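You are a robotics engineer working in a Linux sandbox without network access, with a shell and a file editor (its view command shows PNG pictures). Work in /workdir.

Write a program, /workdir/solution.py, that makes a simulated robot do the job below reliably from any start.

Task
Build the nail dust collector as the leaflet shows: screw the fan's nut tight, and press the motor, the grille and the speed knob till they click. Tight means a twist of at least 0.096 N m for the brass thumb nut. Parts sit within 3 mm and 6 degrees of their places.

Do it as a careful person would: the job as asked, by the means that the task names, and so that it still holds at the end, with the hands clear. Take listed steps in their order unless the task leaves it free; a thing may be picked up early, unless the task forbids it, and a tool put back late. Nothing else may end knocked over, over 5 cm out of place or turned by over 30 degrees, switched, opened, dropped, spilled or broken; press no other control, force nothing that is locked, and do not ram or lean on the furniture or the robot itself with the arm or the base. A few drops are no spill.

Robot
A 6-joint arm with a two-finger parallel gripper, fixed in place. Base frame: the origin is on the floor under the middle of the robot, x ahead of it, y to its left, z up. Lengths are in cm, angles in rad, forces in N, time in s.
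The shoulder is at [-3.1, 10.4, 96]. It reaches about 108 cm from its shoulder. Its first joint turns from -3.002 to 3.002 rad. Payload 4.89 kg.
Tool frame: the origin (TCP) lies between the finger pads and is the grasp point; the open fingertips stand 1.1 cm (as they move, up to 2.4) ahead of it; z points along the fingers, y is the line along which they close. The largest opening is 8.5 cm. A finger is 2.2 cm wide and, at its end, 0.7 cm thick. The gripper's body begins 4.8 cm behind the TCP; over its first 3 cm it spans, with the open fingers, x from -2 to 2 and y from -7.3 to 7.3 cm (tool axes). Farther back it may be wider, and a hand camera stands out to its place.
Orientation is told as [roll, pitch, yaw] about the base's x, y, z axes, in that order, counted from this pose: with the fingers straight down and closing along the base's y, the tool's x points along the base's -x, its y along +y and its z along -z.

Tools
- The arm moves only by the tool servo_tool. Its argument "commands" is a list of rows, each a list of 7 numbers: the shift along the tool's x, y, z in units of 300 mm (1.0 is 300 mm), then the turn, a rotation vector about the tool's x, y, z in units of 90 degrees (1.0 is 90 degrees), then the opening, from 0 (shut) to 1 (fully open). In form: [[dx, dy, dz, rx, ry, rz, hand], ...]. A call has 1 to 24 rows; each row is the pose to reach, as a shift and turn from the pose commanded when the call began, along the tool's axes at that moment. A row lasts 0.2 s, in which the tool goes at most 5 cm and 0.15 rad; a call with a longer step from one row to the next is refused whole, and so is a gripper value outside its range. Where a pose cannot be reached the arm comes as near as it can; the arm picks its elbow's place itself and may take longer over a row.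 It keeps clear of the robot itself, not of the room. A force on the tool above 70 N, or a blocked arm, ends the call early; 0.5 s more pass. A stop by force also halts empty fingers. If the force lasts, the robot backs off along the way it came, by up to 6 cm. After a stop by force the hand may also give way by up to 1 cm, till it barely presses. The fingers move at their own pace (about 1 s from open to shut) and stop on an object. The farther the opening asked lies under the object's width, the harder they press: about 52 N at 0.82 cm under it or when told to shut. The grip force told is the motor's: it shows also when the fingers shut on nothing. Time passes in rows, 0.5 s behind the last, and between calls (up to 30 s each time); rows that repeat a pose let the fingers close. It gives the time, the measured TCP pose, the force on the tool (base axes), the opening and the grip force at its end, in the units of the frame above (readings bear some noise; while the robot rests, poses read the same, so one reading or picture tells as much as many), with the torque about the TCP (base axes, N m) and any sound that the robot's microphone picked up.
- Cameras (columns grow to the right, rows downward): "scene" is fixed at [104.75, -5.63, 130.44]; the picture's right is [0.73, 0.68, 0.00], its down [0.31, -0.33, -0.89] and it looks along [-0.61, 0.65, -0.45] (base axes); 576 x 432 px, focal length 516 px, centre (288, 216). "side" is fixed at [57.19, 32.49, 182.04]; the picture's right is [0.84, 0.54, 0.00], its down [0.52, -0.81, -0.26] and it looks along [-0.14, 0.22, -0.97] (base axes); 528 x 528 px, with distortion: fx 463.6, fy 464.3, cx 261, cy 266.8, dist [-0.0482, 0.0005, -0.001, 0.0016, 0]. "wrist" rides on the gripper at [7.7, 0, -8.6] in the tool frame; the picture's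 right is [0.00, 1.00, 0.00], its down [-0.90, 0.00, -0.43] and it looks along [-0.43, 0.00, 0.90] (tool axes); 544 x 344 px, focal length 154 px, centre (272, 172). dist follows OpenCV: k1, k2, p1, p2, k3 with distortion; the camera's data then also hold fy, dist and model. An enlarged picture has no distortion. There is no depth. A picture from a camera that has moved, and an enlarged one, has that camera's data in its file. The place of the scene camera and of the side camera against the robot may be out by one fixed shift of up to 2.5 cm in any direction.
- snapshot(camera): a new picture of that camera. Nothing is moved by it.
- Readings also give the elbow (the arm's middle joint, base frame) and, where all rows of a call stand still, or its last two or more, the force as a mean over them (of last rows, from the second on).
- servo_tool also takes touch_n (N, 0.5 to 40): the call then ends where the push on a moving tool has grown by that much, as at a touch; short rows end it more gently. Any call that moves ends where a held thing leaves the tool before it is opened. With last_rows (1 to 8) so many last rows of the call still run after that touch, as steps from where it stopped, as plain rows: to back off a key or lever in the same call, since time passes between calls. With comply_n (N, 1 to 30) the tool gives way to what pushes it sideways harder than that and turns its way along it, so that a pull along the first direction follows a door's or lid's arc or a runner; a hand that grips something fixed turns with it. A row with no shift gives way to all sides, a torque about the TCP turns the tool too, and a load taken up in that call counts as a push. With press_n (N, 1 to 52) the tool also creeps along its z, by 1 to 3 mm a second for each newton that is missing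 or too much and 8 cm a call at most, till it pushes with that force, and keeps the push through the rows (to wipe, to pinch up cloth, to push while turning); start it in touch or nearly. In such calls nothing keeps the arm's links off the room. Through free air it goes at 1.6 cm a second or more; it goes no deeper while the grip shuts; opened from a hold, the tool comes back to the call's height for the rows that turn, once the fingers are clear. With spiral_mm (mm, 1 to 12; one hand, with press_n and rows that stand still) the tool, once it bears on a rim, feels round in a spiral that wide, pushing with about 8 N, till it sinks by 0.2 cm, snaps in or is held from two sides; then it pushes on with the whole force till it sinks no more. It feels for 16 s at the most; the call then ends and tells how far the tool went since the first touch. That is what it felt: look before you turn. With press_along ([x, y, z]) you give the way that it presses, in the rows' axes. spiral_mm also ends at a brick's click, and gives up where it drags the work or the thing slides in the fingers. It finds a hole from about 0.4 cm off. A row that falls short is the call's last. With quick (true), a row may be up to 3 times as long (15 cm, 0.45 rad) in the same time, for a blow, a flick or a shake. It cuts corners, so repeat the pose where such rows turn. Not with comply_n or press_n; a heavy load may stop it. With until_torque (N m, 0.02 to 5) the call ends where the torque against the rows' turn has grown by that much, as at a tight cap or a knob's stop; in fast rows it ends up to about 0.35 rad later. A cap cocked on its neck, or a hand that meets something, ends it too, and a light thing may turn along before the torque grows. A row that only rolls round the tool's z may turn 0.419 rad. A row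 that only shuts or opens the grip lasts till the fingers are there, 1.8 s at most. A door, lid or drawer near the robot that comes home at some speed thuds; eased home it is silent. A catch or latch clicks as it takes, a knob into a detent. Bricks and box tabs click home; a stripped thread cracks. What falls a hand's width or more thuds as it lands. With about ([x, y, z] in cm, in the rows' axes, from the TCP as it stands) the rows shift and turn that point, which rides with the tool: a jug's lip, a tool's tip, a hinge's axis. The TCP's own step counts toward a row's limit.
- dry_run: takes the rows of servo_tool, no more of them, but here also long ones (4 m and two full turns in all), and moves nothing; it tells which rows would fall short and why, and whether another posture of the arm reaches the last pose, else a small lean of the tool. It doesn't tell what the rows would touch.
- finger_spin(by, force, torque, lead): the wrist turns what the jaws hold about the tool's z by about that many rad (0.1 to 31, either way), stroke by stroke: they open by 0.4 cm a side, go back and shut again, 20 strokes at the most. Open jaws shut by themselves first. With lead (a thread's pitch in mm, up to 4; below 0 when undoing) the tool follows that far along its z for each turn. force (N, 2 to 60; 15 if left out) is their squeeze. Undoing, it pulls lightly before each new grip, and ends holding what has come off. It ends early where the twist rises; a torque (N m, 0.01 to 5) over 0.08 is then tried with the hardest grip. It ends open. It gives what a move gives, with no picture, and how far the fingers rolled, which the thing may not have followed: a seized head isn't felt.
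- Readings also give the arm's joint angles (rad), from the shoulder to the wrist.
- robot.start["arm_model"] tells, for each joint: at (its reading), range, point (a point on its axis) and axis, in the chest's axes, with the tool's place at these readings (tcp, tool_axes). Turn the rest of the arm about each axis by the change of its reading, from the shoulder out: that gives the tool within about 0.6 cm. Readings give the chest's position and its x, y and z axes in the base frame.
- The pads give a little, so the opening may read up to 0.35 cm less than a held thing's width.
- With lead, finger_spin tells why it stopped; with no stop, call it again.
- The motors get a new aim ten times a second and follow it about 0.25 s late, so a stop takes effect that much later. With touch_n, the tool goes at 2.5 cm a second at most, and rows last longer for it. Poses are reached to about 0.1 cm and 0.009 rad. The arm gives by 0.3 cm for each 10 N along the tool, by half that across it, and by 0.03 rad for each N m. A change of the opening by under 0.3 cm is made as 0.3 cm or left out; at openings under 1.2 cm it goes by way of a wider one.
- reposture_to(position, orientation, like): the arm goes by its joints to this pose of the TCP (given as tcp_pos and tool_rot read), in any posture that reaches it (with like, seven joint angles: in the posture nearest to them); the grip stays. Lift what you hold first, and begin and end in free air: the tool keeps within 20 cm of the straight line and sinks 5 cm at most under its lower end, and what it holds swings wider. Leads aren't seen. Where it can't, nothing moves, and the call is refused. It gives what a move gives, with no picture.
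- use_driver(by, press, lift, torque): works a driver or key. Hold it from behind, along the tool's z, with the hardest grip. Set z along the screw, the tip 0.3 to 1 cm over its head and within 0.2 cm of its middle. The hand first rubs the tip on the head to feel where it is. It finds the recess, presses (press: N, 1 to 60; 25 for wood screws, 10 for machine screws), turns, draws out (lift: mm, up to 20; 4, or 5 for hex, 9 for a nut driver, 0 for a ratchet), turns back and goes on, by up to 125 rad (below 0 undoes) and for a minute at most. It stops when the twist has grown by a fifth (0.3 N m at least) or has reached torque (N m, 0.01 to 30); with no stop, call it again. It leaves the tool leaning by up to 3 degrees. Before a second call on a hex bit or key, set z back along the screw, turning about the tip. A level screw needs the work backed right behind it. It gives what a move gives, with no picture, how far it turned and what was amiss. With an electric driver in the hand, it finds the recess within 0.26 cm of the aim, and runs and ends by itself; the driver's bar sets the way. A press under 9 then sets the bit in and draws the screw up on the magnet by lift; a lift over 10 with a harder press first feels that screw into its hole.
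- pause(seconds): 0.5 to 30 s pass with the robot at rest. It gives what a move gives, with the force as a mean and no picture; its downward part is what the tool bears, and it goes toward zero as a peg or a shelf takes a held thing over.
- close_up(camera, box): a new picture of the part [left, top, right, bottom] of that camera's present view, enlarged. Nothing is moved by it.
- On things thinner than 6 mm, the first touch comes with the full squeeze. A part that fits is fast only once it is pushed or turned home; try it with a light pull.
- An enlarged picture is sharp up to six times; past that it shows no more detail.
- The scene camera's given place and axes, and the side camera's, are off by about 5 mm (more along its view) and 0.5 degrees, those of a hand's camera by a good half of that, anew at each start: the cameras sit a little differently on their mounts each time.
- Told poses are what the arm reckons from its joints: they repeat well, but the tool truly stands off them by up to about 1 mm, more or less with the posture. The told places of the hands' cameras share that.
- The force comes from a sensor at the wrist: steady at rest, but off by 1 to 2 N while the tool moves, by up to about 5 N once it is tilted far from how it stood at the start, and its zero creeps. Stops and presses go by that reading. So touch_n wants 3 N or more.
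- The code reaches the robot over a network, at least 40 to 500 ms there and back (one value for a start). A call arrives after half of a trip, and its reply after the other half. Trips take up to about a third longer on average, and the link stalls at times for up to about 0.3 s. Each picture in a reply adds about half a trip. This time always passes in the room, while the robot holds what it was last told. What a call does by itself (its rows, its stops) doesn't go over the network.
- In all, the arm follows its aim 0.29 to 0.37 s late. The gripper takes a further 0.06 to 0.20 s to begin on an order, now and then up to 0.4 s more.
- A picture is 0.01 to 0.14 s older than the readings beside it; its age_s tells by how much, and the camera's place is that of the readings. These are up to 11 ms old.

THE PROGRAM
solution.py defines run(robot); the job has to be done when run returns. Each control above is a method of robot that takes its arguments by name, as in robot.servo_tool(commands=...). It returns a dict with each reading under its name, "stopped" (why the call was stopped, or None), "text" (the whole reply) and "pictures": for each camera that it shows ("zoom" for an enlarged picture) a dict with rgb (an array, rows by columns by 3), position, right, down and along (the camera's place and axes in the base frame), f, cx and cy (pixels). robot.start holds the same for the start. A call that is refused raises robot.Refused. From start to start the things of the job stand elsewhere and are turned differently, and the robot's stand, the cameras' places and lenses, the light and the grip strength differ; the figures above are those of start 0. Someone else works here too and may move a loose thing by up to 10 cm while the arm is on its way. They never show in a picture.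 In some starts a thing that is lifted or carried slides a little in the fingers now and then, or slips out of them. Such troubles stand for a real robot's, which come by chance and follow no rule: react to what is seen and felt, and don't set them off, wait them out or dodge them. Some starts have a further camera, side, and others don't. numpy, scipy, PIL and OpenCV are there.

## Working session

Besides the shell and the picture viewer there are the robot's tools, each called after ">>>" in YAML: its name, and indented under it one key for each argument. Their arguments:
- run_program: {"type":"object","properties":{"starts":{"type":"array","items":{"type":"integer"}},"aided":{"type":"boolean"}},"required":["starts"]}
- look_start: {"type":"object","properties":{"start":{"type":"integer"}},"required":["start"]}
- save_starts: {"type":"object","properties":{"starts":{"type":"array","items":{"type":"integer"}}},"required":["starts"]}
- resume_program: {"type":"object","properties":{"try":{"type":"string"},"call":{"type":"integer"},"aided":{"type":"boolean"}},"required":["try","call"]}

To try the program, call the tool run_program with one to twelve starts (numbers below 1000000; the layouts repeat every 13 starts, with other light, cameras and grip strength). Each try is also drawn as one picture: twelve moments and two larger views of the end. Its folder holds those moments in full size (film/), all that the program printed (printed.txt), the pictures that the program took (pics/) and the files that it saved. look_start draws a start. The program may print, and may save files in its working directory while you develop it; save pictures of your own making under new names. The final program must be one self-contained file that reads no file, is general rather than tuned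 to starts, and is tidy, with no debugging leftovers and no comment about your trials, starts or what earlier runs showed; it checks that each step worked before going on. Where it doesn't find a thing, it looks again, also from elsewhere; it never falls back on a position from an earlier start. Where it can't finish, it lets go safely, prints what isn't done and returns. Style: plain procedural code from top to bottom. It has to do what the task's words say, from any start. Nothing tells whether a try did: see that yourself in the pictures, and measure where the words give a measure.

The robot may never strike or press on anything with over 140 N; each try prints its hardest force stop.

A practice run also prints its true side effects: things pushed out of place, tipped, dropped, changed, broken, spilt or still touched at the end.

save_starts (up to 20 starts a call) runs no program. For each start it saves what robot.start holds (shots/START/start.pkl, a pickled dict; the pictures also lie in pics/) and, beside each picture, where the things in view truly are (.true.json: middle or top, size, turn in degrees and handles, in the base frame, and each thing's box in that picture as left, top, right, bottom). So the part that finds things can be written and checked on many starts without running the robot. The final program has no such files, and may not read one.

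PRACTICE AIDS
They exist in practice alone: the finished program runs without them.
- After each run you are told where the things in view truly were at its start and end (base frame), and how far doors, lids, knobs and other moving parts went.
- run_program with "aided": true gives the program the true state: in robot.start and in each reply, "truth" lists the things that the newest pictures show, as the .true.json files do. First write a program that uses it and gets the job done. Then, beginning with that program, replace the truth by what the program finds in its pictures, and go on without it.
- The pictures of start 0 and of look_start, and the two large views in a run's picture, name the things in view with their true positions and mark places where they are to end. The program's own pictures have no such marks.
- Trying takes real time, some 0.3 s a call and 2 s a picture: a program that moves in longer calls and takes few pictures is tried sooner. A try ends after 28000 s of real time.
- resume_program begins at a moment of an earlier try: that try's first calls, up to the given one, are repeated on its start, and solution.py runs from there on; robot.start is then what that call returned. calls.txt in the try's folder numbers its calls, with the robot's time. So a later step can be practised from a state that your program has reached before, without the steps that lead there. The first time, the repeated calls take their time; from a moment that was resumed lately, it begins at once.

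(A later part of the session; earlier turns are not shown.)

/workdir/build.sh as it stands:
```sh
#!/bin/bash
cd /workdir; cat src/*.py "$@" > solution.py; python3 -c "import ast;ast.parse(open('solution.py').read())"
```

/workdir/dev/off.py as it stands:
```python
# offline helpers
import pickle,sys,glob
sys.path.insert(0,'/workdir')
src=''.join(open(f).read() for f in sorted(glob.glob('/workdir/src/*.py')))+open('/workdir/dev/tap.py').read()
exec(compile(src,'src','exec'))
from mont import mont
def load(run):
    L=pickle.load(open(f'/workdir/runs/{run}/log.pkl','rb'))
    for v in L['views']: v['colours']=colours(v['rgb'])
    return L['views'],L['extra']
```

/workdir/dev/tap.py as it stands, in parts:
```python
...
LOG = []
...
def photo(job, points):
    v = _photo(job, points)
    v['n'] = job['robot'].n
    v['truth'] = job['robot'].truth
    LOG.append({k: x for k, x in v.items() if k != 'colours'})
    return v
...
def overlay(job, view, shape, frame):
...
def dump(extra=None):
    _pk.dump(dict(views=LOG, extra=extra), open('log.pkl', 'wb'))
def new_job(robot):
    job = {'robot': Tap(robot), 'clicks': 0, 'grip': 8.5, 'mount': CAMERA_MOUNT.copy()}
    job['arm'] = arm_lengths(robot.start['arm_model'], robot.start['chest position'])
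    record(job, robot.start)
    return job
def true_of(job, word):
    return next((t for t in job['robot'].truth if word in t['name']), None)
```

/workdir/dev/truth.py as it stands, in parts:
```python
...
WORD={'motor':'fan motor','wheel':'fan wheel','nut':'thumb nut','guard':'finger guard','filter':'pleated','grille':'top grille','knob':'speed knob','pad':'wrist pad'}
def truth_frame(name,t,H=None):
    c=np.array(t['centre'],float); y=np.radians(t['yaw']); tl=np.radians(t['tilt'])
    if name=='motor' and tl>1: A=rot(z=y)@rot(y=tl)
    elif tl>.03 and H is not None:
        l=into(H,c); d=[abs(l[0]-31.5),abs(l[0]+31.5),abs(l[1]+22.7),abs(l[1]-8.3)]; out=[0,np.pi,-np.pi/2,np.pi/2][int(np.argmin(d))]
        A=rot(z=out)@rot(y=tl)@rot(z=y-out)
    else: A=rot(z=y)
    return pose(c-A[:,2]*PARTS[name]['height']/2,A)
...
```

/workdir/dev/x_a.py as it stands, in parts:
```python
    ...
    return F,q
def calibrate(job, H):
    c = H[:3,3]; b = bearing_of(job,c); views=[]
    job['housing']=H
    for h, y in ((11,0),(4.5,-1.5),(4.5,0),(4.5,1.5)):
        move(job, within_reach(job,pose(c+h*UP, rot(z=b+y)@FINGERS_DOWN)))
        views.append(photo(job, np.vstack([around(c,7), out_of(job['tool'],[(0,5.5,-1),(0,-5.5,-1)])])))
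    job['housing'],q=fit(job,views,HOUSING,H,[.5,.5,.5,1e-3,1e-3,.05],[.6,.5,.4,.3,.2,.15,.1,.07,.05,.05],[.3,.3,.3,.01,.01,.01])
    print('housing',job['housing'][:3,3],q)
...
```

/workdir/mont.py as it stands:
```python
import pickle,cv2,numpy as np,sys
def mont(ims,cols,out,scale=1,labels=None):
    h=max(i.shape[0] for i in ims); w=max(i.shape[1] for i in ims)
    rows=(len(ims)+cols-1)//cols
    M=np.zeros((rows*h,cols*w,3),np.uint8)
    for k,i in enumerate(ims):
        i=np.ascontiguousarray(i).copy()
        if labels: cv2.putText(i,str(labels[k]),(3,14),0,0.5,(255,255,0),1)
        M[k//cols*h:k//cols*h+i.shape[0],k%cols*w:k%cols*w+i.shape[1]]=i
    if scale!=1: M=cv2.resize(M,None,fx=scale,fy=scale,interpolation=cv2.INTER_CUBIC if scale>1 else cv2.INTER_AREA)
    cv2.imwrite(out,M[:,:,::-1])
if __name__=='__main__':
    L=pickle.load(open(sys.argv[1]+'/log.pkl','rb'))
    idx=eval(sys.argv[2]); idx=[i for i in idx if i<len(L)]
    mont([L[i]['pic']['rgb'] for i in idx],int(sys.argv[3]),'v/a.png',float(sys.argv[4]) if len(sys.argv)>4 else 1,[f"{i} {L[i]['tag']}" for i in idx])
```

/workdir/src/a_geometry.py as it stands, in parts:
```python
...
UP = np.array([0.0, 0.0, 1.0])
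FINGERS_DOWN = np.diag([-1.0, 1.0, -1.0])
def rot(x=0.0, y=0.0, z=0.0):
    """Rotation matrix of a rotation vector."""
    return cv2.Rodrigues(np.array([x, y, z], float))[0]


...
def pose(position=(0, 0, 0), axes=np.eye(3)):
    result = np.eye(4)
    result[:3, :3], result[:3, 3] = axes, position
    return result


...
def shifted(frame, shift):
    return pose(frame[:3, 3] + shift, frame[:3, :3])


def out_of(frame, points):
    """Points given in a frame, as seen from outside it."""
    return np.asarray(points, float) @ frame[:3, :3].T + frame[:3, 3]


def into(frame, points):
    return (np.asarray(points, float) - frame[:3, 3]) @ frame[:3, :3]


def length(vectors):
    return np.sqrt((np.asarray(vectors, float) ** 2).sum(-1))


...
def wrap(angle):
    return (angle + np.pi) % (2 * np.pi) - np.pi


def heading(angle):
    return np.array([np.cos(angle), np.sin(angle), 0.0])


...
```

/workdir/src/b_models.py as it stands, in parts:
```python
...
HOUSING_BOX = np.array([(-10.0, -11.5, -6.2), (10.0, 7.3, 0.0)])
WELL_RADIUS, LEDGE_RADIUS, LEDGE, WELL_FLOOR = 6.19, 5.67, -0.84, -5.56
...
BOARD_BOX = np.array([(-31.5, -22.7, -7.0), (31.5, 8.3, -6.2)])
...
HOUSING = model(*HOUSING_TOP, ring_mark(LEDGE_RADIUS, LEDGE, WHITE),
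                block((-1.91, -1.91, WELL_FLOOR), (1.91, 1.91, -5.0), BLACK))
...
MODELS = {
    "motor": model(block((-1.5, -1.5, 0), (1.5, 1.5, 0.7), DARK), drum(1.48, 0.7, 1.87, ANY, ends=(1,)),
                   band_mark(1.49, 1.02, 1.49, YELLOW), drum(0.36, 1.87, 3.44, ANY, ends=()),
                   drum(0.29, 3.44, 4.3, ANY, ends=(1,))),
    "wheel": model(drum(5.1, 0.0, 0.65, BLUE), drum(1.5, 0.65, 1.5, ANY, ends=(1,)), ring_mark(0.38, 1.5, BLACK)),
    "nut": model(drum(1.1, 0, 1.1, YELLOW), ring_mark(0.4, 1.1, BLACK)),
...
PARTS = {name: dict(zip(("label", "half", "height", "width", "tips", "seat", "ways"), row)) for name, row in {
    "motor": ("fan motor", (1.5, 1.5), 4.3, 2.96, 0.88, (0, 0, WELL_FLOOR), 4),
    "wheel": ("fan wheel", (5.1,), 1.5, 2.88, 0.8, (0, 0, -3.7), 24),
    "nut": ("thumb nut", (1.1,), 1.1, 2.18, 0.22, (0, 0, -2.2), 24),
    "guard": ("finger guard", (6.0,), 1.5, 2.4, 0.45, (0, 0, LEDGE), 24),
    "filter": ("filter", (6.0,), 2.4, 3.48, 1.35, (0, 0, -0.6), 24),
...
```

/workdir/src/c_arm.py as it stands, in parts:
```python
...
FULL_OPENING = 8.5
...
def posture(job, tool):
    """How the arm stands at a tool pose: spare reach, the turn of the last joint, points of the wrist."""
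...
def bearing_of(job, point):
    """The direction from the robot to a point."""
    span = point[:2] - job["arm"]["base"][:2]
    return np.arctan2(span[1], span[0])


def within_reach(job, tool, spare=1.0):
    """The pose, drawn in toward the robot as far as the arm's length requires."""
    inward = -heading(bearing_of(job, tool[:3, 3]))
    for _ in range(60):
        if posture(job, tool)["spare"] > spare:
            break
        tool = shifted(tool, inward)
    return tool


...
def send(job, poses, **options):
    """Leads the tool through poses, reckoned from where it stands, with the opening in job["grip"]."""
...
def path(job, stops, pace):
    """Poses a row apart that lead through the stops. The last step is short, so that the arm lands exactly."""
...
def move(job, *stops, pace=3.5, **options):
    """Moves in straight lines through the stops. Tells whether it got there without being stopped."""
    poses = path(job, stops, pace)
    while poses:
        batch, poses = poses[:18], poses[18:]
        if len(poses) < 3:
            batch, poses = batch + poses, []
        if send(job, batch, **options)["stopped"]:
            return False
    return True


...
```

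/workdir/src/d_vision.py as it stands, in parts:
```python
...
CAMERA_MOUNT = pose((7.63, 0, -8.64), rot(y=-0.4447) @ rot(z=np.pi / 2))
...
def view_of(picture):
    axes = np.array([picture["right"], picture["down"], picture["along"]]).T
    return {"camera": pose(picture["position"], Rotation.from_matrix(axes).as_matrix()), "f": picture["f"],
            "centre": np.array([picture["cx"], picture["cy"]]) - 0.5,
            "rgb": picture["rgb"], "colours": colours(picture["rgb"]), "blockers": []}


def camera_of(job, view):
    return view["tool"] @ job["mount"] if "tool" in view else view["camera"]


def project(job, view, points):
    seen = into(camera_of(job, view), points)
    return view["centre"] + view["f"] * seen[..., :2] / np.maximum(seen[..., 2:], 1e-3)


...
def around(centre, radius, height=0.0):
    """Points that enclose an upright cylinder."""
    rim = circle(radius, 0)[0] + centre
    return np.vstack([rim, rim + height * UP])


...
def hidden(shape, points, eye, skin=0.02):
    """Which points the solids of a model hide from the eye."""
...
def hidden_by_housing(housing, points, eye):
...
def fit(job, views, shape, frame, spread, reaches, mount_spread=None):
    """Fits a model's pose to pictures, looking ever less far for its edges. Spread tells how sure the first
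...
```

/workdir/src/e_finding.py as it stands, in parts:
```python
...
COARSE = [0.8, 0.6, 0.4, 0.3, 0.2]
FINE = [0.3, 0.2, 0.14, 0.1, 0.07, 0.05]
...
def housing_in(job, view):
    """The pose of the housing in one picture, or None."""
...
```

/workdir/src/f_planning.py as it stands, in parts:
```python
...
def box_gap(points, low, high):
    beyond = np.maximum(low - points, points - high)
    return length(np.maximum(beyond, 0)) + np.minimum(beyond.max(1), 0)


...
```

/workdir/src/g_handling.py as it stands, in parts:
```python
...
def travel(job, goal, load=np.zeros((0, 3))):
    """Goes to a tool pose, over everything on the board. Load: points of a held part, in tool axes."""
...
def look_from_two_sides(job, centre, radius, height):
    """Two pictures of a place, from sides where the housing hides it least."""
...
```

View /workdir/runs/011_start0/film.png

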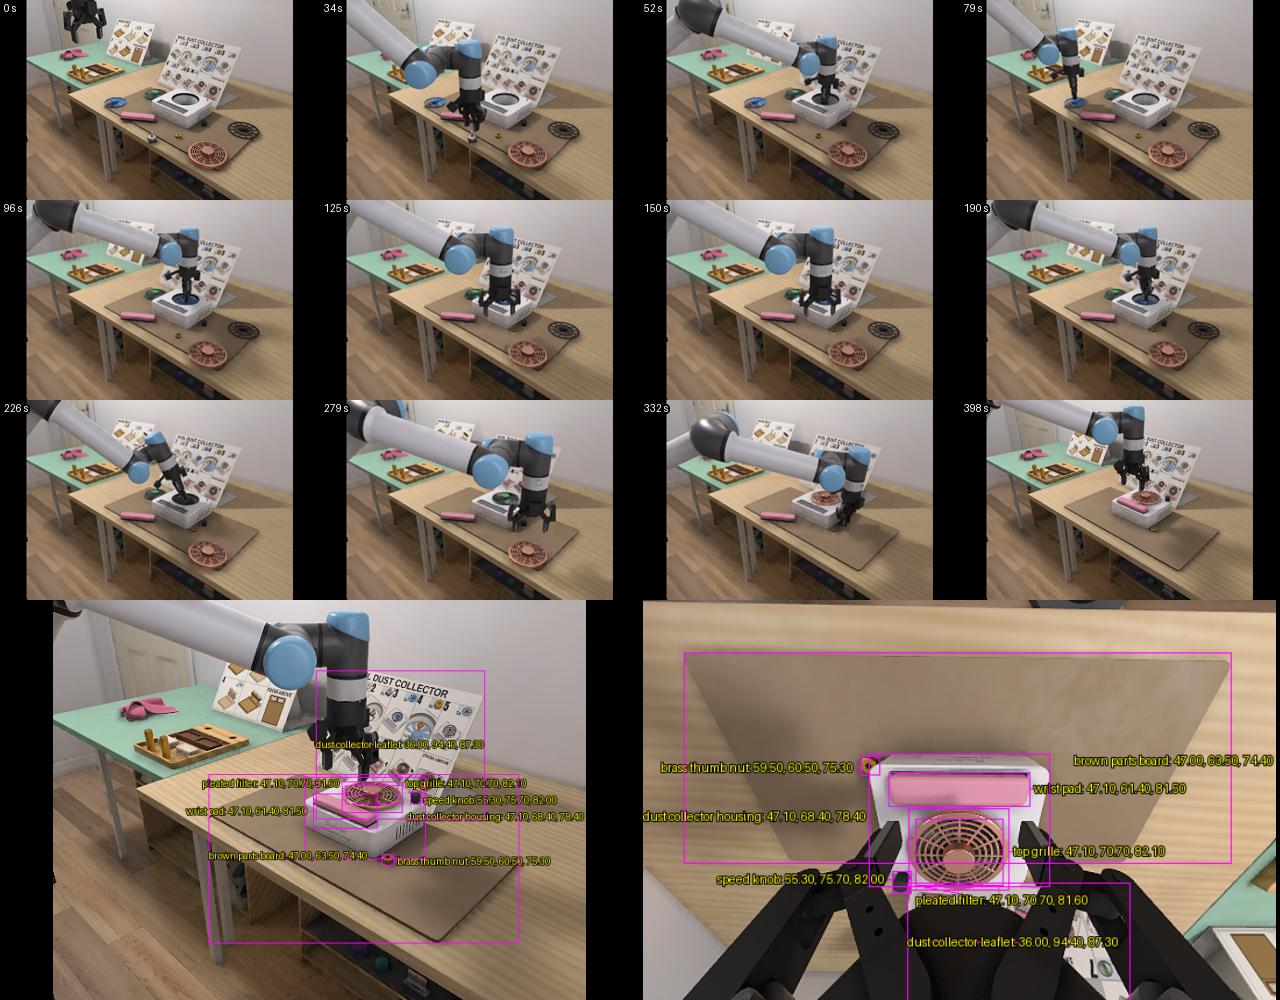

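```bash
cd /workdir && cat > dev/show.py <<'EOF'
# usage: show.py RUN "filter expr on v,i" [cols] [scale]
exec(open('/workdir/dev/off.py').read())
V,E=load(sys.argv[1]); job={'mount':E['mount'],'housing':E['H']}
W=[(i,v) for i,v in enumerate(V) if eval(sys.argv[2],{'i':i,'name':v.get('name'),'phase':v.get('phase'),'n':v['n']})][:12]
mont([overlay(job,v,MODELS[v['name']],v['F']) if 'F' in v else v['rgb'] for i,v in W],int(sys.argv[3]) if len(sys.argv)>3 else 3,'/workdir/v/a.png',float(sys.argv[4]) if len(sys.argv)>4 else 1,[f"{i} [{v['n']}] {v.get('tag','')}" for i,v in W])
EOF
python3 dev/show.py 011_start0 "name in('guard','pad')"
```

```text
(no output)
```

View /workdir/v/a.png

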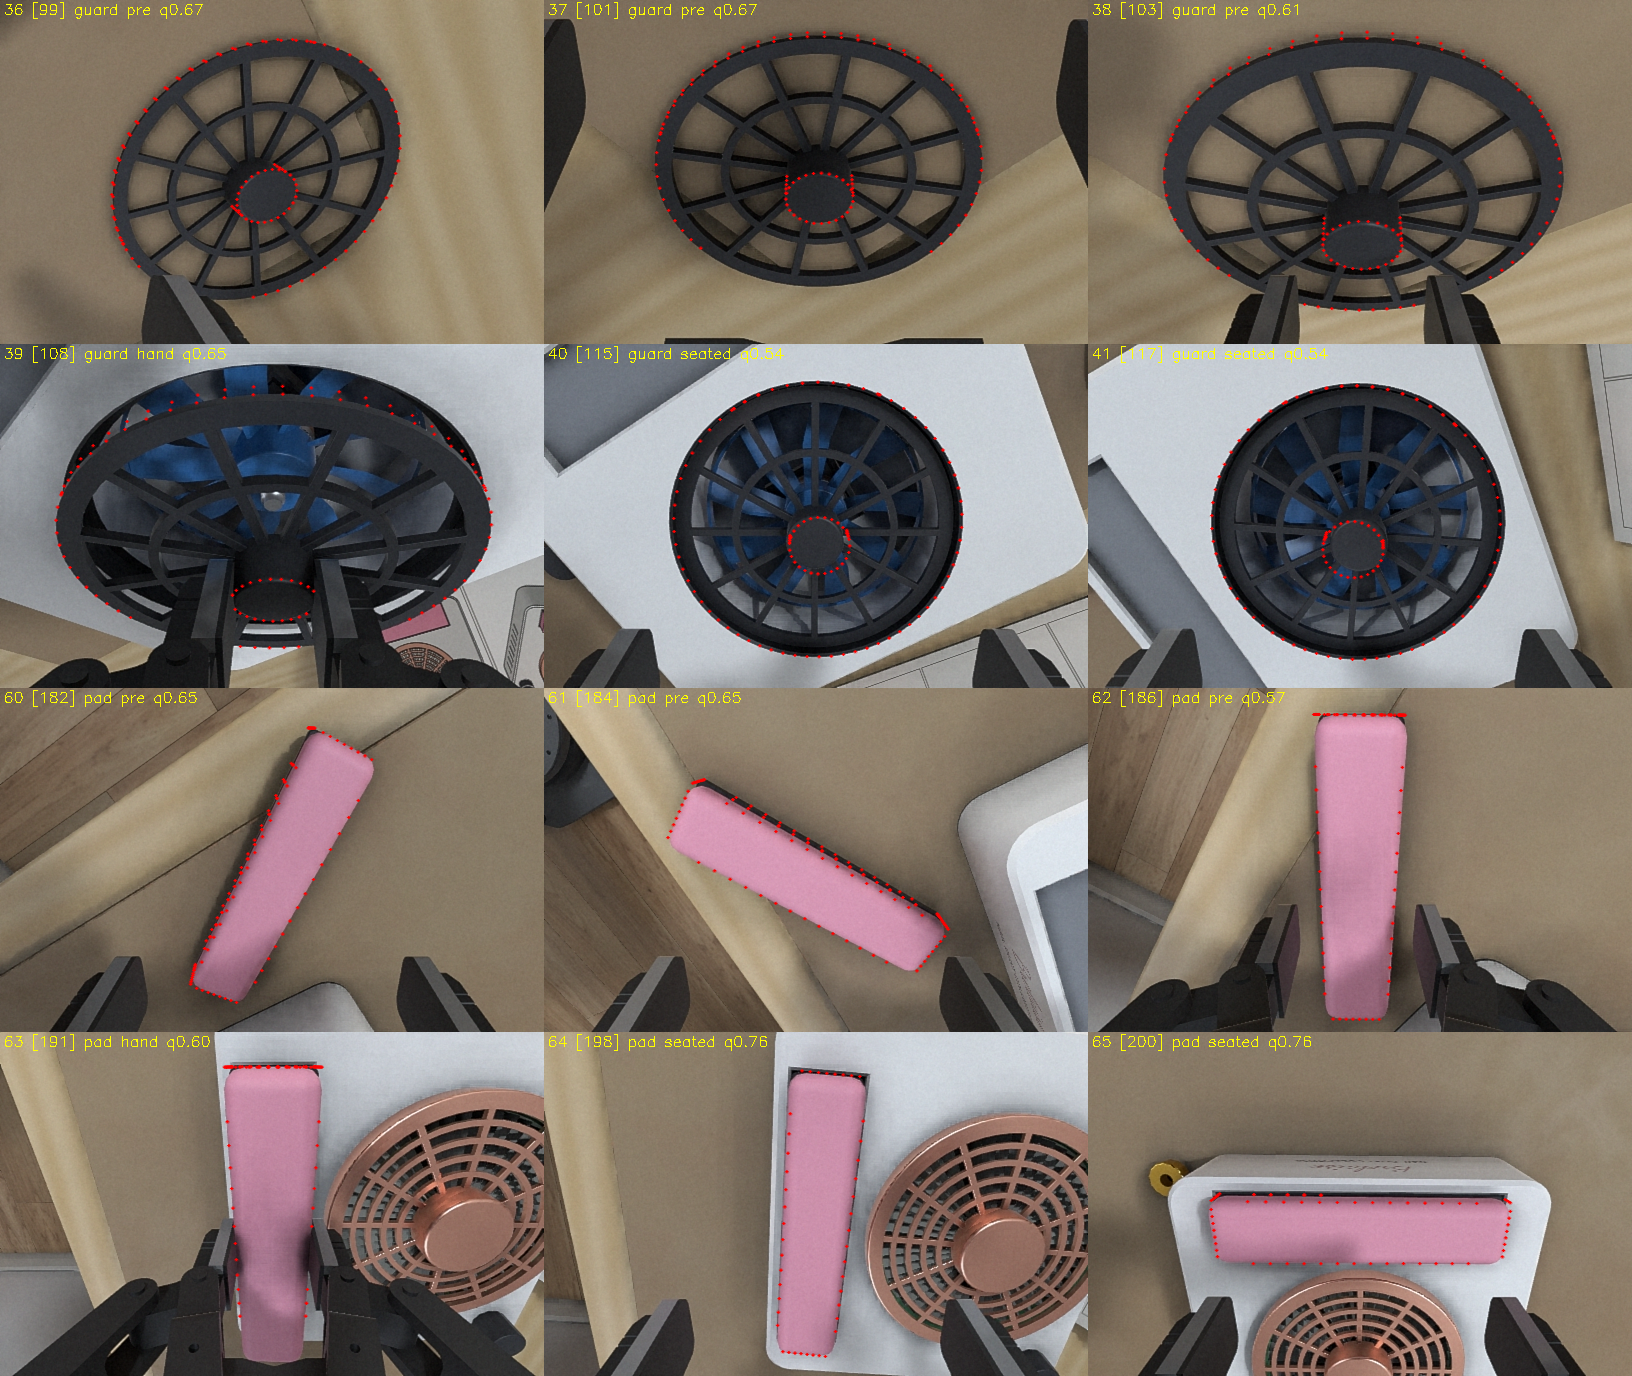

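```bash
cd /workdir
cat >> src/e_finding.py <<'EOF'


def hover(job, point, height, turn=0.0):
    """The tool pose with the fingers straight down, this high over a point or as near as the arm gets."""
    return within_reach(job, pose(point + height * UP, rot(z=bearing_of(job, point) + turn) @ FINGERS_DOWN), 2)


def wide_photo(job):
    return photo(job, out_of(job["tool"] @ job["mount"], [(-9, -9, 1), (9, 9, 1)]))


def housing_hints(job):
    """Rough poses of the housing, first from the fixed cameras, then from a sweep with the hand camera."""
    for camera in ("scene", "side"):
        if camera in job["robot"].start["pictures"]:
            yield housing_in(job, view_of(job["robot"].snapshot(camera=camera)["pictures"][camera]))
    ahead, level = bearing_of(job, job["tool"][:3, 3]), max(job["tool"][2, 3], 108)
    for turn in (0, 0.4, -0.4, -0.8, 0.8):
        move(job, hover(job, job["arm"]["base"] * (1, 1, 0) + 58 * heading(ahead + turn), level))
        yield housing_in(job, wide_photo(job))


def find_housing(job):
    """Finds the housing, and measures it and the camera's mount by turning the hand over the well."""
    for hint in housing_hints(job):
        if hint is None:
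            continue
        over = hover(job, hint[:3, 3], 17)
        move(job, pose((*over[:2, 3], max(over[2, 3], job["tool"][2, 3])), over[:3, :3]), over)
        frame = housing_in(job, photo(job, around(hint[:3, 3], 17)))
        if frame is None:
            continue
        views = []
        for height, turn in ((11, 0), (5, -1.5), (5, 0), (5, 1.5)):
            move(job, hover(job, frame[:3, 3], height, turn))
            fingers = out_of(job["tool"], [(0, 5.5, -1), (0, -5.5, -1)])
            views.append(photo(job, np.vstack([around(frame[:3, 3], 7.5), fingers])))
        job["housing"] = frame
        job["housing"], quality = fit(job, views, HOUSING, frame, [1, 1, 1, 0, 0, 0.05], COARSE + FINE,
                                      mount_spread=[0.3, 0.3, 0.3, 0.01, 0.01, 0.01])
        if quality > 0.6:
            return True
        del job["housing"]
        job["mount"] = CAMERA_MOUNT
    return False


# ---------------------------------------------------------------- finding the parts

SURVEYS = [[(-21, -11, 17), (0, -12, 17), (21, -11, 17)],
           [(27, -17, 22), (12, 0, 24), (-12, 0, 24), (-27, -17, 22)]]


def survey_views(job, stations):
    """Pictures of the board and the table round it, with the hand at these places over the housing's frame."""
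    views, job["grip"] = [], FULL_OPENING
    for station in stations:
        point = out_of(job["housing"], station)
        turn = wrap(np.arctan2(job["housing"][1, 1], job["housing"][0, 1]) - bearing_of(job, point))
        travel(job, hover(job, point, 0, np.clip(turn, -2.3, 2.3)))
        field = [(station[0] + x, y, -6) for x in (-26, 26) for y in (-30, 14)]
        views.append(photo(job, out_of(job["housing"], field)))
    return views
EOF
python3 - <<'EOF'
s=open('/workdir/dev/x_a.py').read()
open('/workdir/dev/x_lib.py','w').write(s[:s.index('def calibrate')])
EOF
cat > dev/x_s.py <<'EOF'
def run(robot):
    job=new_job(robot); job['board']=BOARD_BOX; job['places']={}
    ok=find_housing(job); T={}
    if not ok: print('NO HOUSING'); dump(); return
    n0=len(LOG)
    for st in SURVEYS[0]:
        survey_views(job,[st]); LOG[-1]['phase']='survey'
        T.update({n:true_of(job,w) for n,w in WORD.items() if true_of(job,w)})
    job['places']={n:truth_frame(n,T[n],job['housing']) for n in PARTS}
    for name in ('pad','wheel','filter','motor','nut','knob','guard','grille'):
        F=job['places'][name]; P=PARTS[name]; mid=out_of(F,P['height']/2*UP)
        look_from_two_sides(job,np.array([*mid[:2],job['housing'][2,3]-6.2]),max(P['half'][0],P['height']/2)+2,P['height'])
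        for l in LOG[-2:]: l.update(name=name,F=F,phase='loose',tag=name,T=true_of(job,WORD[name]))
    print(job['housing'][:3,3],job['robot'].n)
    dump(dict(H=job['housing'],mount=job['mount'],T=T,arm=job['arm']))
EOF
./build.sh dev/tap.py dev/truth.py dev/x_lib.py dev/x_s.py
```

```text
(no output)
```

>>> run_program:
  starts: [14,15,16,17,18,19,20,21,22,23,24,25]
  aided: true

```text
start 14: the program ran to its end; ended at 95 s after 49 calls; force stops 0; side effects: none; picture: runs/012_start14/film.png
truly, at the start (base frame, cm): fan wheel middle [14.8, 65.3, 75.5], turned -13.0 degrees; finger guard middle [64.4, 84.1, 75.5], turned -112.0 degrees; pleated filter middle [22.9, 84.5, 76.0], turned -1.0 degrees; wrist pad middle [35.5, 62.3, 76.0], turned 3.0 degrees; fan motor middle [26.7, 71.8, 76.3], turned -145.0 degrees; brass thumb nut middle [55.3, 64.6, 75.3], turned 149.0 degrees; top grille middle [70.6, 64.9, 75.9], turned 97.0 degrees; speed knob middle [55.1, 69.8, 75.7], turned -155.0 degrees; brown parts board middle [42.0, 73.5, 74.4], turned 0.0 degrees; dust collector housing middle [42.0, 78.4, 78.4], turned 0.0 degrees
truly, at the end (base frame, cm): fan wheel middle [14.8, 65.3, 75.5], turned -13.0 degrees; finger guard middle [64.4, 84.1, 75.5], turned -112.0 degrees; pleated filter middle [22.9, 84.5, 76.0], turned -1.0 degrees; wrist pad middle [35.5, 62.3, 76.0], turned 3.0 degrees; fan motor middle [26.7, 71.8, 76.3], turned -145.0 degrees; brass thumb nut middle [55.3, 64.6, 75.3], turned 149.0 degrees; top grille middle [70.6, 64.9, 75.9], turned 97.0 degrees; speed knob middle [55.1, 69.8, 75.7], turned -155.0 degrees; brown parts board middle [42.0, 73.5, 74.4], turned 0.0 degrees; dust collector housing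 middle [42.0, 78.4, 78.4], turned 0.0 degrees
[41.992 80.746 80.995] 49

start 15: the program ran to its end; ended at 72 s after 49 calls; force stops 0; side effects: none; picture: runs/012_start15/film.png
truly, at the start (base frame, cm): fan wheel middle [15.5, 46.2, 75.6], turned -55.0 degrees; finger guard middle [68.2, 63.4, 75.5], turned -66.0 degrees; pleated filter middle [16.3, 64.4, 76.0], turned -172.0 degrees; wrist pad middle [33.1, 40.3, 76.0], turned -36.0 degrees; fan motor middle [30.7, 52.7, 76.3], turned 46.0 degrees; brass thumb nut middle [58.2, 45.3, 75.3], turned 160.0 degrees; top grille middle [74.6, 42.5, 75.9], turned 10.0 degrees; speed knob middle [57.4, 41.1, 75.7], turned 161.0 degrees; dust collector housing middle [47.0, 58.4, 78.4], turned 0.0 degrees; brown parts board middle [47.0, 53.5, 74.4], turned 0.0 degrees
truly, at the end (base frame, cm): fan wheel middle [15.5, 46.2, 75.6], turned -55.0 degrees; finger guard middle [68.2, 63.4, 75.5], turned -66.0 degrees; pleated filter middle [16.3, 64.4, 76.0], turned -172.0 degrees; wrist pad middle [33.1, 40.3, 76.0], turned -36.0 degrees; fan motor middle [30.7, 52.7, 76.3], turned 46.0 degrees; brass thumb nut middle [58.2, 45.3, 75.3], turned 160.0 degrees; top grille middle [74.6, 42.5, 75.9], turned 10.0 degrees; speed knob middle [57.4, 41.1, 75.7], turned 161.0 degrees; brown parts board middle [47.0, 53.5, 74.4], turned 0.0 degrees; dust collector housing middle [47.0, 58.4, 78.4], turned 0.0 degrees
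[47.085 60.682 80.991] 49

start 16: the program ran to its end; ended at 87 s after 49 calls; force stops 0; side effects: none; picture: runs/012_start16/film.png
truly, at the start (base frame, cm): fan wheel middle [13.0, 51.6, 75.5], turned -6.0 degrees; finger guard middle [66.0, 66.5, 75.5], turned 0.0 degrees; pleated filter middle [13.7, 67.5, 76.0], turned 120.0 degrees; wrist pad middle [35.5, 47.3, 76.0], turned 3.0 degrees; fan motor middle [29.1, 61.9, 76.3], turned 63.0 degrees; brass thumb nut middle [44.5, 41.6, 74.5], turned 1.0 degrees; top grille middle [65.8, 50.7, 75.9], turned 0.0 degrees; speed knob middle [56.8, 58.0, 75.7], turned 0.0 degrees; dust collector housing middle [42.0, 63.4, 78.4], turned 0.0 degrees; brown parts board middle [42.0, 58.5, 74.4], turned 0.0 degrees
truly, at the end (base frame, cm): fan wheel middle [13.0, 51.6, 75.5], turned -6.0 degrees; finger guard middle [66.0, 66.5, 75.5], turned 0.0 degrees; pleated filter middle [13.7, 67.5, 76.0], turned 120.0 degrees; wrist pad middle [35.5, 47.3, 76.0], turned 3.0 degrees; fan motor middle [29.1, 61.9, 76.3], turned 63.0 degrees; brass thumb nut middle [44.5, 41.6, 74.5], turned 1.0 degrees; top grille middle [65.8, 50.7, 75.9], turned 0.0 degrees; speed knob middle [56.8, 58.0, 75.7], turned 0.0 degrees; brown parts board middle [42.0, 58.5, 74.4], turned 0.0 degrees; dust collector housing middle [42.0, 63.4, 78.4], turned 0.0 degrees; dust collector leaflet middle [55.3, 87.4, 87.3], turned 5.0 degrees
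[42.105 65.695 81.031] 49

start 17: the program ran to its end; ended at 69 s after 49 calls; force stops 0; side effects: none; picture: runs/012_start17/film.png
truly, at the start (base frame, cm): fan wheel middle [16.7, 54.5, 75.5], turned 67.0 degrees; finger guard middle [66.5, 79.7, 75.5], turned 0.0 degrees; pleated filter middle [20.9, 79.7, 76.0], turned 160.0 degrees; wrist pad middle [35.5, 57.3, 76.0], turned 3.0 degrees; fan motor middle [48.6, 60.6, 76.3], turned 40.0 degrees; brass thumb nut middle [54.1, 54.1, 75.3], turned -121.0 degrees; top grille middle [71.0, 57.9, 75.8], turned 165.0 degrees; speed knob middle [55.7, 61.4, 75.7], turned 161.0 degrees; wrist cushion middle [-25.3, 70.9, 75.9], turned 2.0 degrees
truly, at the end (base frame, cm): fan wheel middle [16.7, 54.5, 75.5], turned 67.0 degrees; finger guard middle [66.5, 79.7, 75.5], turned 0.0 degrees; pleated filter middle [20.9, 79.7, 76.0], turned 160.0 degrees; wrist pad middle [35.5, 57.3, 76.0], turned 3.0 degrees; fan motor middle [48.6, 60.6, 76.3], turned 40.0 degrees; brass thumb nut middle [54.1, 54.1, 75.3], turned -121.0 degrees; top grille middle [71.0, 57.9, 75.8], turned 165.0 degrees; speed knob middle [55.7, 61.4, 75.7], turned 161.0 degrees; brown parts board middle [42.0, 68.5, 74.4], turned 0.0 degrees; dust collector housing middle [42.0, 73.4, 78.4], turned 0.0 degrees
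[42.021 75.713 81.015] 49

start 18: the program ran to its end; ended at 89 s after 49 calls; force stops 0; side effects: none; picture: runs/012_start18/film.png
truly, at the start (base frame, cm): fan wheel middle [15.3, 50.5, 75.5], turned -156.0 degrees; finger guard middle [71.0, 66.5, 75.5], turned 0.0 degrees; pleated filter middle [17.9, 74.9, 75.9], turned 101.0 degrees; wrist pad middle [40.1, 43.2, 76.0], turned -24.0 degrees; fan motor middle [32.6, 62.3, 76.3], turned 44.0 degrees; brass thumb nut middle [62.0, 43.5, 75.3], turned 54.0 degrees; top grille middle [76.3, 47.5, 75.8], turned 67.0 degrees; speed knob middle [62.8, 52.4, 75.7], turned 14.0 degrees; dust collector housing middle [47.0, 63.4, 78.4], turned 0.0 degrees; brown parts board middle [47.0, 58.5, 74.4], turned 0.0 degrees
truly, at the end (base frame, cm): fan wheel middle [15.3, 50.5, 75.5], turned -156.0 degrees; finger guard middle [71.0, 66.5, 75.5], turned 0.0 degrees; pleated filter middle [17.9, 74.9, 75.9], turned 101.0 degrees; wrist pad middle [40.1, 43.2, 76.0], turned -24.0 degrees; fan motor middle [32.6, 62.3, 76.3], turned 44.0 degrees; brass thumb nut middle [62.0, 43.5, 75.3], turned 54.0 degrees; top grille middle [76.3, 47.5, 75.8], turned 67.0 degrees; speed knob middle [62.8, 52.4, 75.7], turned 14.0 degrees; brown parts board middle [47.0, 58.5, 74.4], turned 0.0 degrees; dust collector housing middle [47.0, 63.4, 78.4], turned 0.0 degrees
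[46.996 65.674 80.988] 49

start 19: the program ran to its end; ended at 70 s after 49 calls; force stops 0; side effects: none; picture: runs/012_start19/film.png
truly, at the start (base frame, cm): fan wheel middle [18.8, 45.5, 75.5], turned 50.0 degrees; finger guard middle [71.0, 66.5, 75.5], turned 0.0 degrees; pleated filter middle [22.6, 69.9, 76.0], turned 80.0 degrees; wrist pad middle [35.8, 46.0, 76.0], turned -157.0 degrees; fan motor middle [58.2, 48.0, 76.3], turned -79.0 degrees; brass thumb nut middle [57.0, 42.5, 75.1], turned 143.0 degrees; top grille middle [75.7, 48.7, 75.9], turned -38.0 degrees; speed knob middle [50.8, 46.2, 75.7], turned 115.0 degrees; wrist cushion middle [-20.3, 60.9, 75.9], turned 2.0 degrees; walnut bridge middle [-26.0, 68.6, 75.6], turned 1.0 degrees; bamboo tray middle [-26.0, 66.1, 75.1], turned 0.0 degrees
truly, at the end (base frame, cm): fan wheel middle [18.8, 45.5, 75.5], turned 50.0 degrees; finger guard middle [71.0, 66.5, 75.5], turned 0.0 degrees; pleated filter middle [22.6, 69.9, 76.0], turned 80.0 degrees; wrist pad middle [35.8, 46.0, 76.0], turned -157.0 degrees; fan motor middle [58.2, 48.0, 76.3], turned -79.0 degrees; brass thumb nut middle [57.0, 42.5, 75.1], turned 143.0 degrees; top grille middle [75.7, 48.7, 75.9], turned -38.0 degrees; speed knob middle [50.8, 46.2, 75.7], turned 115.0 degrees; brown parts board middle [47.0, 58.5, 74.4], turned 0.0 degrees; dust collector housing middle [47.0, 63.4, 78.4], turned 0.0 degrees
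[47.01  65.67  80.989] 49

start 20: the program ran to its end; ended at 78 s after 49 calls; force stops 0; side effects: none; picture: runs/012_start20/film.png
truly, at the start (base frame, cm): fan wheel middle [24.2, 54.7, 75.5], turned 54.0 degrees; finger guard middle [71.0, 76.5, 75.5], turned 0.0 degrees; pleated filter middle [23.6, 79.3, 76.0], turned -150.0 degrees; wrist pad middle [43.1, 58.6, 76.0], turned 171.0 degrees; fan motor middle [54.6, 52.2, 75.6], turned -144.0 degrees; brass thumb nut middle [61.9, 60.5, 75.3], turned -7.0 degrees; top grille middle [75.3, 56.2, 75.8], turned 163.0 degrees; speed knob middle [61.8, 68.0, 75.7], turned 0.0 degrees; wrist cushion middle [-20.3, 70.9, 75.9], turned 2.0 degrees; walnut bridge middle [-26.0, 78.6, 75.6], turned 1.0 degrees; bamboo tray middle [-26.0, 76.1, 75.1], turned 0.0 degrees
truly, at the end (base frame, cm): fan wheel middle [24.2, 54.7, 75.5], turned 54.0 degrees; finger guard middle [71.0, 76.5, 75.5], turned 0.0 degrees; pleated filter middle [23.6, 79.3, 76.0], turned -150.0 degrees; wrist pad middle [43.1, 58.6, 76.0], turned 171.0 degrees; fan motor middle [54.6, 52.2, 75.6], turned -144.0 degrees; brass thumb nut middle [61.9, 60.5, 75.3], turned -7.0 degrees; top grille middle [75.3, 56.2, 75.8], turned 163.0 degrees; speed knob middle [61.8, 68.0, 75.7], turned 0.0 degrees; brown parts board middle [47.0, 68.5, 74.4], turned 0.0 degrees; dust collector housing middle [47.0, 73.4, 78.4], turned 0.0 degrees
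[47.089 75.709 81.014] 49

start 21: the program crashed; ended at 5 s after 3 calls; force stops 0; side effects: none; picture: runs/012_start21/film.png
truly, at the start (base frame, cm): fan wheel middle [15.8, 54.5, 75.5], turned 45.0 degrees; finger guard middle [76.2, 73.5, 75.5], turned 16.0 degrees; pleated filter middle [20.9, 78.8, 76.0], turned -89.0 degrees; wrist pad middle [40.5, 57.3, 76.0], turned 3.0 degrees; fan motor middle [57.1, 54.9, 76.3], turned 59.0 degrees; brass thumb nut middle [38.4, 52.2, 75.0], turned 26.0 degrees; top grille middle [73.7, 56.3, 75.9], turned -66.0 degrees; speed knob middle [51.0, 60.4, 75.7], turned 150.0 degrees
truly, at the end (base frame, cm): fan wheel middle [15.8, 54.5, 75.5], turned 45.0 degrees; finger guard middle [76.2, 73.5, 75.5], turned 16.0 degrees; pleated filter middle [20.9, 78.8, 76.0], turned -89.0 degrees; wrist pad middle [40.5, 57.3, 76.0], turned 3.0 degrees; fan motor middle [57.1, 54.9, 76.3], turned 59.0 degrees; brass thumb nut middle [38.4, 52.2, 75.0], turned 26.0 degrees; top grille middle [73.7, 56.3, 75.9], turned -66.0 degrees; speed knob middle [51.0, 60.4, 75.7], turned 150.0 degrees; dust collector housing middle [47.0, 73.4, 78.4], turned 0.0 degrees; brown parts board middle [47.0, 68.5, 74.4], turned 0.0 degrees; dust collector leaflet middle [54.1, 101.5, 87.3], turned 7.0 degrees
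  [2] t=5 servo18  e=[-0.02 -0.57  2.82] a=0.011 p=[ 47.28  74.27 106.82] F=[ 0.8 -0.4 -0.1] w=8.51 gf=0.1 out of reach, approached as far as the arm can: row 17 (row 17: joint 3 at its end (1 is at the shoulder); short by 0.7 cm and 0.017 rad)
Traceback (most recent call last):
  File "solution.py", line 1010, in run
    ok=find_housing(job); T={}
  File "solution.py", line 599, in find_housing
    move(job, pose((*over[:2, 3], max(over[2, 3], job["tool"][2, 3])), over[:3, :3]), over)
    ~~~~^^^^^^^^^^^^^^^^^^^^^^^^^^^^^^^^^^^^^^^^^^^^^^^^^^^^^^^^^^^^^^^^^^^^^^^^^^^^^^^^^^^
  File "solution.py", line 336, in move
    if send(job, batch, **options)["stopped"]:
       ~~~~^^^^^^^^^^^^^^^^^^^^^^^
  File "solution.py", line 944, in send
    r = _send(job, poses, **o)
  File "solution.py", line 299, in send
    return record(job, job["robot"].servo_tool(commands=rows, **options))
                       ~~~~~~~~~~~~~~~~~~~~~~~^^^^^^^^^^^^^^^^^^^^^^^^^^
  File "solution.py", line 960, in g
    out = f(**kw)
Refused: row 1 steps farther than a row can; nothing moved

start 22: the program ran to its end; ended at 74 s after 49 calls; force stops 0; side effects: none; picture: runs/012_start22/film.png
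truly, at the start (base frame, cm): fan wheel middle [27.9, 48.0, 75.5], turned -87.0 degrees; finger guard middle [82.9, 71.1, 75.5], turned -93.0 degrees; pleated filter middle [32.3, 68.4, 76.0], turned -38.0 degrees; wrist pad middle [42.2, 45.2, 76.0], turned -48.0 degrees; fan motor middle [66.4, 62.7, 76.3], turned -23.0 degrees; brass thumb nut middle [64.8, 44.7, 75.3], turned 113.0 degrees; top grille middle [81.8, 49.0, 75.9], turned 115.0 degrees; speed knob middle [52.2, 47.6, 75.7], turned 11.0 degrees
truly, at the end (base frame, cm): fan wheel middle [27.9, 48.0, 75.5], turned -87.0 degrees; finger guard middle [82.9, 71.1, 75.5], turned -93.0 degrees; pleated filter middle [32.3, 68.4, 76.0], turned -38.0 degrees; wrist pad middle [42.2, 45.2, 76.0], turned -48.0 degrees; fan motor middle [66.4, 62.7, 76.3], turned -23.0 degrees; brass thumb nut middle [64.8, 44.7, 75.3], turned 113.0 degrees; top grille middle [81.8, 49.0, 75.9], turned 115.0 degrees; speed knob middle [52.2, 47.6, 75.7], turned 11.0 degrees; brown parts board middle [52.0, 58.5, 74.4], turned 0.0 degrees; dust collector housing middle [52.0, 63.4, 78.4], turned 0.0 degrees
[52.07  65.683 81.102] 49

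start 23: the program ran to its end; ended at 80 s after 49 calls; force stops 0; side effects: none; picture: runs/012_start23/film.png
truly, at the start (base frame, cm): fan wheel middle [27.6, 47.4, 75.5], turned -147.0 degrees; finger guard middle [81.0, 66.5, 75.5], turned 0.0 degrees; pleated filter middle [30.8, 72.5, 76.0], turned -85.0 degrees; wrist pad middle [52.8, 49.2, 76.0], turned -179.0 degrees; fan motor middle [65.6, 40.5, 76.1], turned -72.0 degrees; brass thumb nut middle [42.6, 46.8, 75.3], turned 70.0 degrees; top grille middle [84.1, 49.4, 75.9], turned 118.0 degrees; speed knob middle [72.7, 50.5, 75.7], turned -90.0 degrees; brown parts board middle [57.0, 58.5, 74.4], turned 0.0 degrees; dust collector housing middle [57.0, 63.4, 78.4], turned 0.0 degrees
truly, at the end (base frame, cm): fan wheel middle [27.6, 47.4, 75.5], turned -147.0 degrees; finger guard middle [81.0, 66.5, 75.5], turned 0.0 degrees; pleated filter middle [30.8, 72.5, 76.0], turned -85.0 degrees; wrist pad middle [52.8, 49.2, 76.0], turned -179.0 degrees; fan motor middle [65.6, 40.5, 76.1], turned -72.0 degrees; brass thumb nut middle [42.6, 46.8, 75.3], turned 70.0 degrees; top grille middle [84.1, 49.4, 75.9], turned 118.0 degrees; speed knob middle [72.7, 50.5, 75.7], turned -90.0 degrees; brown parts board middle [57.0, 58.5, 74.4], turned 0.0 degrees; dust collector housing middle [57.0, 63.4, 78.4], turned 0.0 degrees; dust collector leaflet middle [66.2, 90.3, 87.3], turned -11.0 degrees
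[56.987 65.68  80.972] 49

start 24: the program ran to its end; ended at 76 s after 50 calls; force stops 0; side effects: none; picture: runs/012_start24/film.png
truly, at the start (base frame, cm): fan wheel middle [25.5, 52.4, 75.5], turned 60.0 degrees; finger guard middle [76.0, 71.5, 75.5], turned 0.0 degrees; pleated filter middle [33.1, 75.1, 76.0], turned 16.0 degrees; wrist pad middle [43.7, 51.7, 76.0], turned 39.0 degrees; fan motor middle [65.1, 56.3, 76.3], turned -154.0 degrees; brass thumb nut middle [63.0, 47.5, 75.1], turned -159.0 degrees; top grille middle [75.8, 55.7, 75.9], turned 0.0 degrees; speed knob middle [66.8, 63.0, 75.7], turned 0.0 degrees; wrist cushion middle [-15.3, 65.9, 75.9], turned 2.0 degrees; walnut bridge middle [-21.0, 73.6, 75.6], turned 1.0 degrees; bamboo tray middle [-21.0, 71.1, 75.1], turned 0.0 degrees
truly, at the end (base frame, cm): fan wheel middle [25.5, 52.4, 75.5], turned 60.0 degrees; finger guard middle [76.0, 71.5, 75.5], turned 0.0 degrees; pleated filter middle [33.1, 75.1, 76.0], turned 16.0 degrees; wrist pad middle [43.7, 51.7, 76.0], turned 39.0 degrees; fan motor middle [65.1, 56.3, 76.3], turned -154.0 degrees; brass thumb nut middle [63.0, 47.5, 75.1], turned -159.0 degrees; top grille middle [75.8, 55.7, 75.9], turned 0.0 degrees; speed knob middle [66.8, 63.0, 75.7], turned 0.0 degrees; brown parts board middle [52.0, 63.5, 74.4], turned 0.0 degrees; dust collector housing middle [52.0, 68.4, 78.4], turned 0.0 degrees; dust collector leaflet middle [60.2, 96.1, 87.3], turned -4.0 degrees
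[52.024 70.678 80.934] 50

start 25: the program ran to its end; ended at 74 s after 49 calls; force stops 0; side effects: none; picture: runs/012_start25/film.png
truly, at the start (base frame, cm): fan wheel middle [18.4, 44.4, 75.5], turned 53.0 degrees; finger guard middle [76.8, 63.7, 75.5], turned 94.0 degrees; pleated filter middle [16.4, 65.6, 76.0], turned -1.0 degrees; wrist pad middle [40.5, 42.3, 76.0], turned 3.0 degrees; fan motor middle [52.4, 36.6, 75.5], turned 26.0 degrees; brass thumb nut middle [28.4, 44.1, 75.3], turned 103.0 degrees; top grille middle [76.8, 42.8, 75.8], turned 48.0 degrees; speed knob middle [54.8, 44.0, 75.7], turned 45.0 degrees; dust collector housing middle [47.0, 58.4, 78.4], turned 0.0 degrees; brown parts board middle [47.0, 53.5, 74.4], turned 0.0 degrees
truly, at the end (base frame, cm): fan wheel middle [18.4, 44.4, 75.5], turned 53.0 degrees; finger guard middle [76.8, 63.7, 75.5], turned 94.0 degrees; pleated filter middle [16.4, 65.6, 76.0], turned -1.0 degrees; wrist pad middle [40.5, 42.3, 76.0], turned 3.0 degrees; fan motor middle [52.4, 36.6, 75.5], turned 26.0 degrees; brass thumb nut middle [28.4, 44.1, 75.3], turned 103.0 degrees; top grille middle [76.8, 42.8, 75.8], turned 48.0 degrees; speed knob middle [54.8, 44.0, 75.7], turned 45.0 degrees; brown parts board middle [47.0, 53.5, 74.4], turned 0.0 degrees; dust collector housing middle [47.0, 58.4, 78.4], turned 0.0 degrees
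[47.123 60.715 80.936] 49
```

```bash
cd /workdir
python3 - <<'EOF'
s=open('/workdir/src/c_arm.py').read()
s=s.replace('''    poses = path(job, stops, pace)
    while poses:
        batch, poses = poses[:18], poses[18:]
        if len(poses) < 3:
            batch, poses = batch + poses, []
        if send(job, batch, **options)["stopped"]:
            return False
    return True
''','''    poses = [within_reach(job, step, 0.2) for step in path(job, stops, pace)]
    while poses:
        count = len(poses) if len(poses) <= 21 else 18
        batch, poses = poses[:count], poses[count:]
        reply = send(job, batch, **options)
        if reply["stopped"] or "out of reach" in reply["text"]:
            return False
    return True
''')
s=s.replace('''    inward = -heading(bearing_of(job, tool[:3, 3]))
    for _ in range(60):
        if posture(job, tool)["spare"] > spare:
            break
        tool = shifted(tool, inward)
    return tool
''','''    inward = -heading(bearing_of(job, tool[:3, 3]))
    for _ in range(4):
        tool = shifted(tool, inward * max(0, spare - posture(job, tool)["spare"]))
    return tool
''')
open('/workdir/src/c_arm.py','w').write(s)
EOF
cat >> src/e_finding.py <<'EOF'


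def ground_level(job, spots):
    """The height of what lies under these spots of the housing's frame."""
    on_board = box_gap(spots, *job["board"][:, :2]) < 0
    level = np.where(box_gap(spots, *HOUSING_BOX[:, :2]) < 0, 0, job["board"][on_board.astype(int), 2])
    return np.where(length(spots) < LEDGE_RADIUS, job["well floor"], level)


def colour_map(job, view, spots):
    """The colours just over these spots, less the board's own colour, and which of them the picture shows."""
    local = np.c_[spots, ground_level(job, spots) + 0.9]
    points, eye = out_of(job["housing"], local), camera_of(job, view)[:3, 3]
    pixels = project(job, view, points)
    seen = ((pixels > 0) & (pixels < np.array(view["rgb"].shape[1::-1]) - 1)).all(1)
    seen &= ~hidden_by_housing(job["housing"], points, eye)
    for frame, shape in view["blockers"]:
        seen &= ~hidden(shape, into(frame, points), into(frame, eye))
    column, row = np.where(seen[:, None], pixels + 0.5, 0).astype(int).T
    found = view["colours"][row, column]
    return found - np.median(found[seen & (np.abs(local[:, 2] - job["board"][1, 2] - 0.9) < 0.1)], 0), seen
EOF
cat > /tmp/t7.py <<'EOF'
exec(open('/workdir/dev/off.py').read()); exec(open('/workdir/dev/truth.py').read())
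xs,ys=np.meshgrid(np.arange(-44,44,.2),np.arange(-32,17,.2)); spots=np.c_[xs.ravel(),ys.ravel()]
ims=[];S={}
for st in (14,15,16,17,18,19,20,22,23,24,25):
    V,E=load(f'012_start{st}'); job={'mount':E['mount'],'housing':E['H'],'board':BOARD_BOX,'well floor':WELL_FLOOR}
    P={n:truth_frame(n,E['T'][n],E['H']) for n in PARTS}
    for v in [v for v in V if v.get('phase')=='survey']:
        c,seen=colour_map(job,v,spots)
        if st in(14,17,20,25):
            im=np.clip(128+c[:,[1,0,2]]*[120,250,300],0,255)*seen[:,None]; ims.append(im.reshape(*xs.shape,3)[::-1].astype(np.uint8))
        for n,r0,r1 in (('wheel',.6,1.2),('filter',0,1.3),('grille',0,1.7),('nut',.5,.8),('knob',0,.6),('guard',0,.8),('pad',0,1.2),('motor',0,1.3)):
            d=length(spots-into(E['H'],out_of(P[n],[0,0,1]))[:2]); m=seen&(d>=r0)&(d<r1)
            if m.sum()>8: S.setdefault(n,[]).append(np.median(c[m],0))
        m=seen&(spots[:,1]<-24)&(spots[:,1]>-26)
        if m.any(): S.setdefault('table',[]).append(np.median(c[m],0))
        m=seen&(abs(spots[:,0])<8)&(abs(spots[:,1]+6.9)<.3)
        if m.any(): S.setdefault('white',[]).append(np.median(c[m],0))
for n,a in S.items(): a=np.array(a); print(n,len(a),np.median(a,0),a.min(0),a.max(0))
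mont(ims,3,'/workdir/v/a.png',1.2)
EOF
python3 /tmp/t7.py
```

```text
wheel 22 [ 0.085 -0.945 -0.011] [-0.258 -1.166 -0.048] [ 0.186 -0.712  0.028]
filter 22 [-0.033 -0.48  -0.343] [-0.352 -0.525 -0.363] [ 0.032 -0.382 -0.25 ]
knob 26 [-0.258 -0.312  0.034] [-0.473 -0.338  0.02 ] [-0.109 -0.147  0.041]
pad 30 [ 0.196 -0.078  0.24 ] [ 0.156 -0.1    0.221] [ 0.233 -0.057  0.249]
motor 27 [-0.121 -0.158  0.033] [-0.538 -0.258  0.   ] [ 0.307 -0.012  0.044]
table 33 [ 0.155  0.005 -0.017] [ 0.107 -0.015 -0.026] [ 0.18   0.021 -0.012]
white 33 [ 0.286 -0.277  0.022] [ 0.113 -0.296  0.009] [ 0.318 -0.241  0.028]
grille 22 [0.058 0.12  0.097] [-0.032  0.066  0.084] [0.193 0.137 0.105]
nut 24 [-0.064  0.585 -0.196] [-0.208 -0.091 -0.221] [ 0.359  0.65  -0.058]
guard 22 [-0.312 -0.319  0.036] [-0.35  -0.337  0.027] [-0.274 -0.297  0.041]
```

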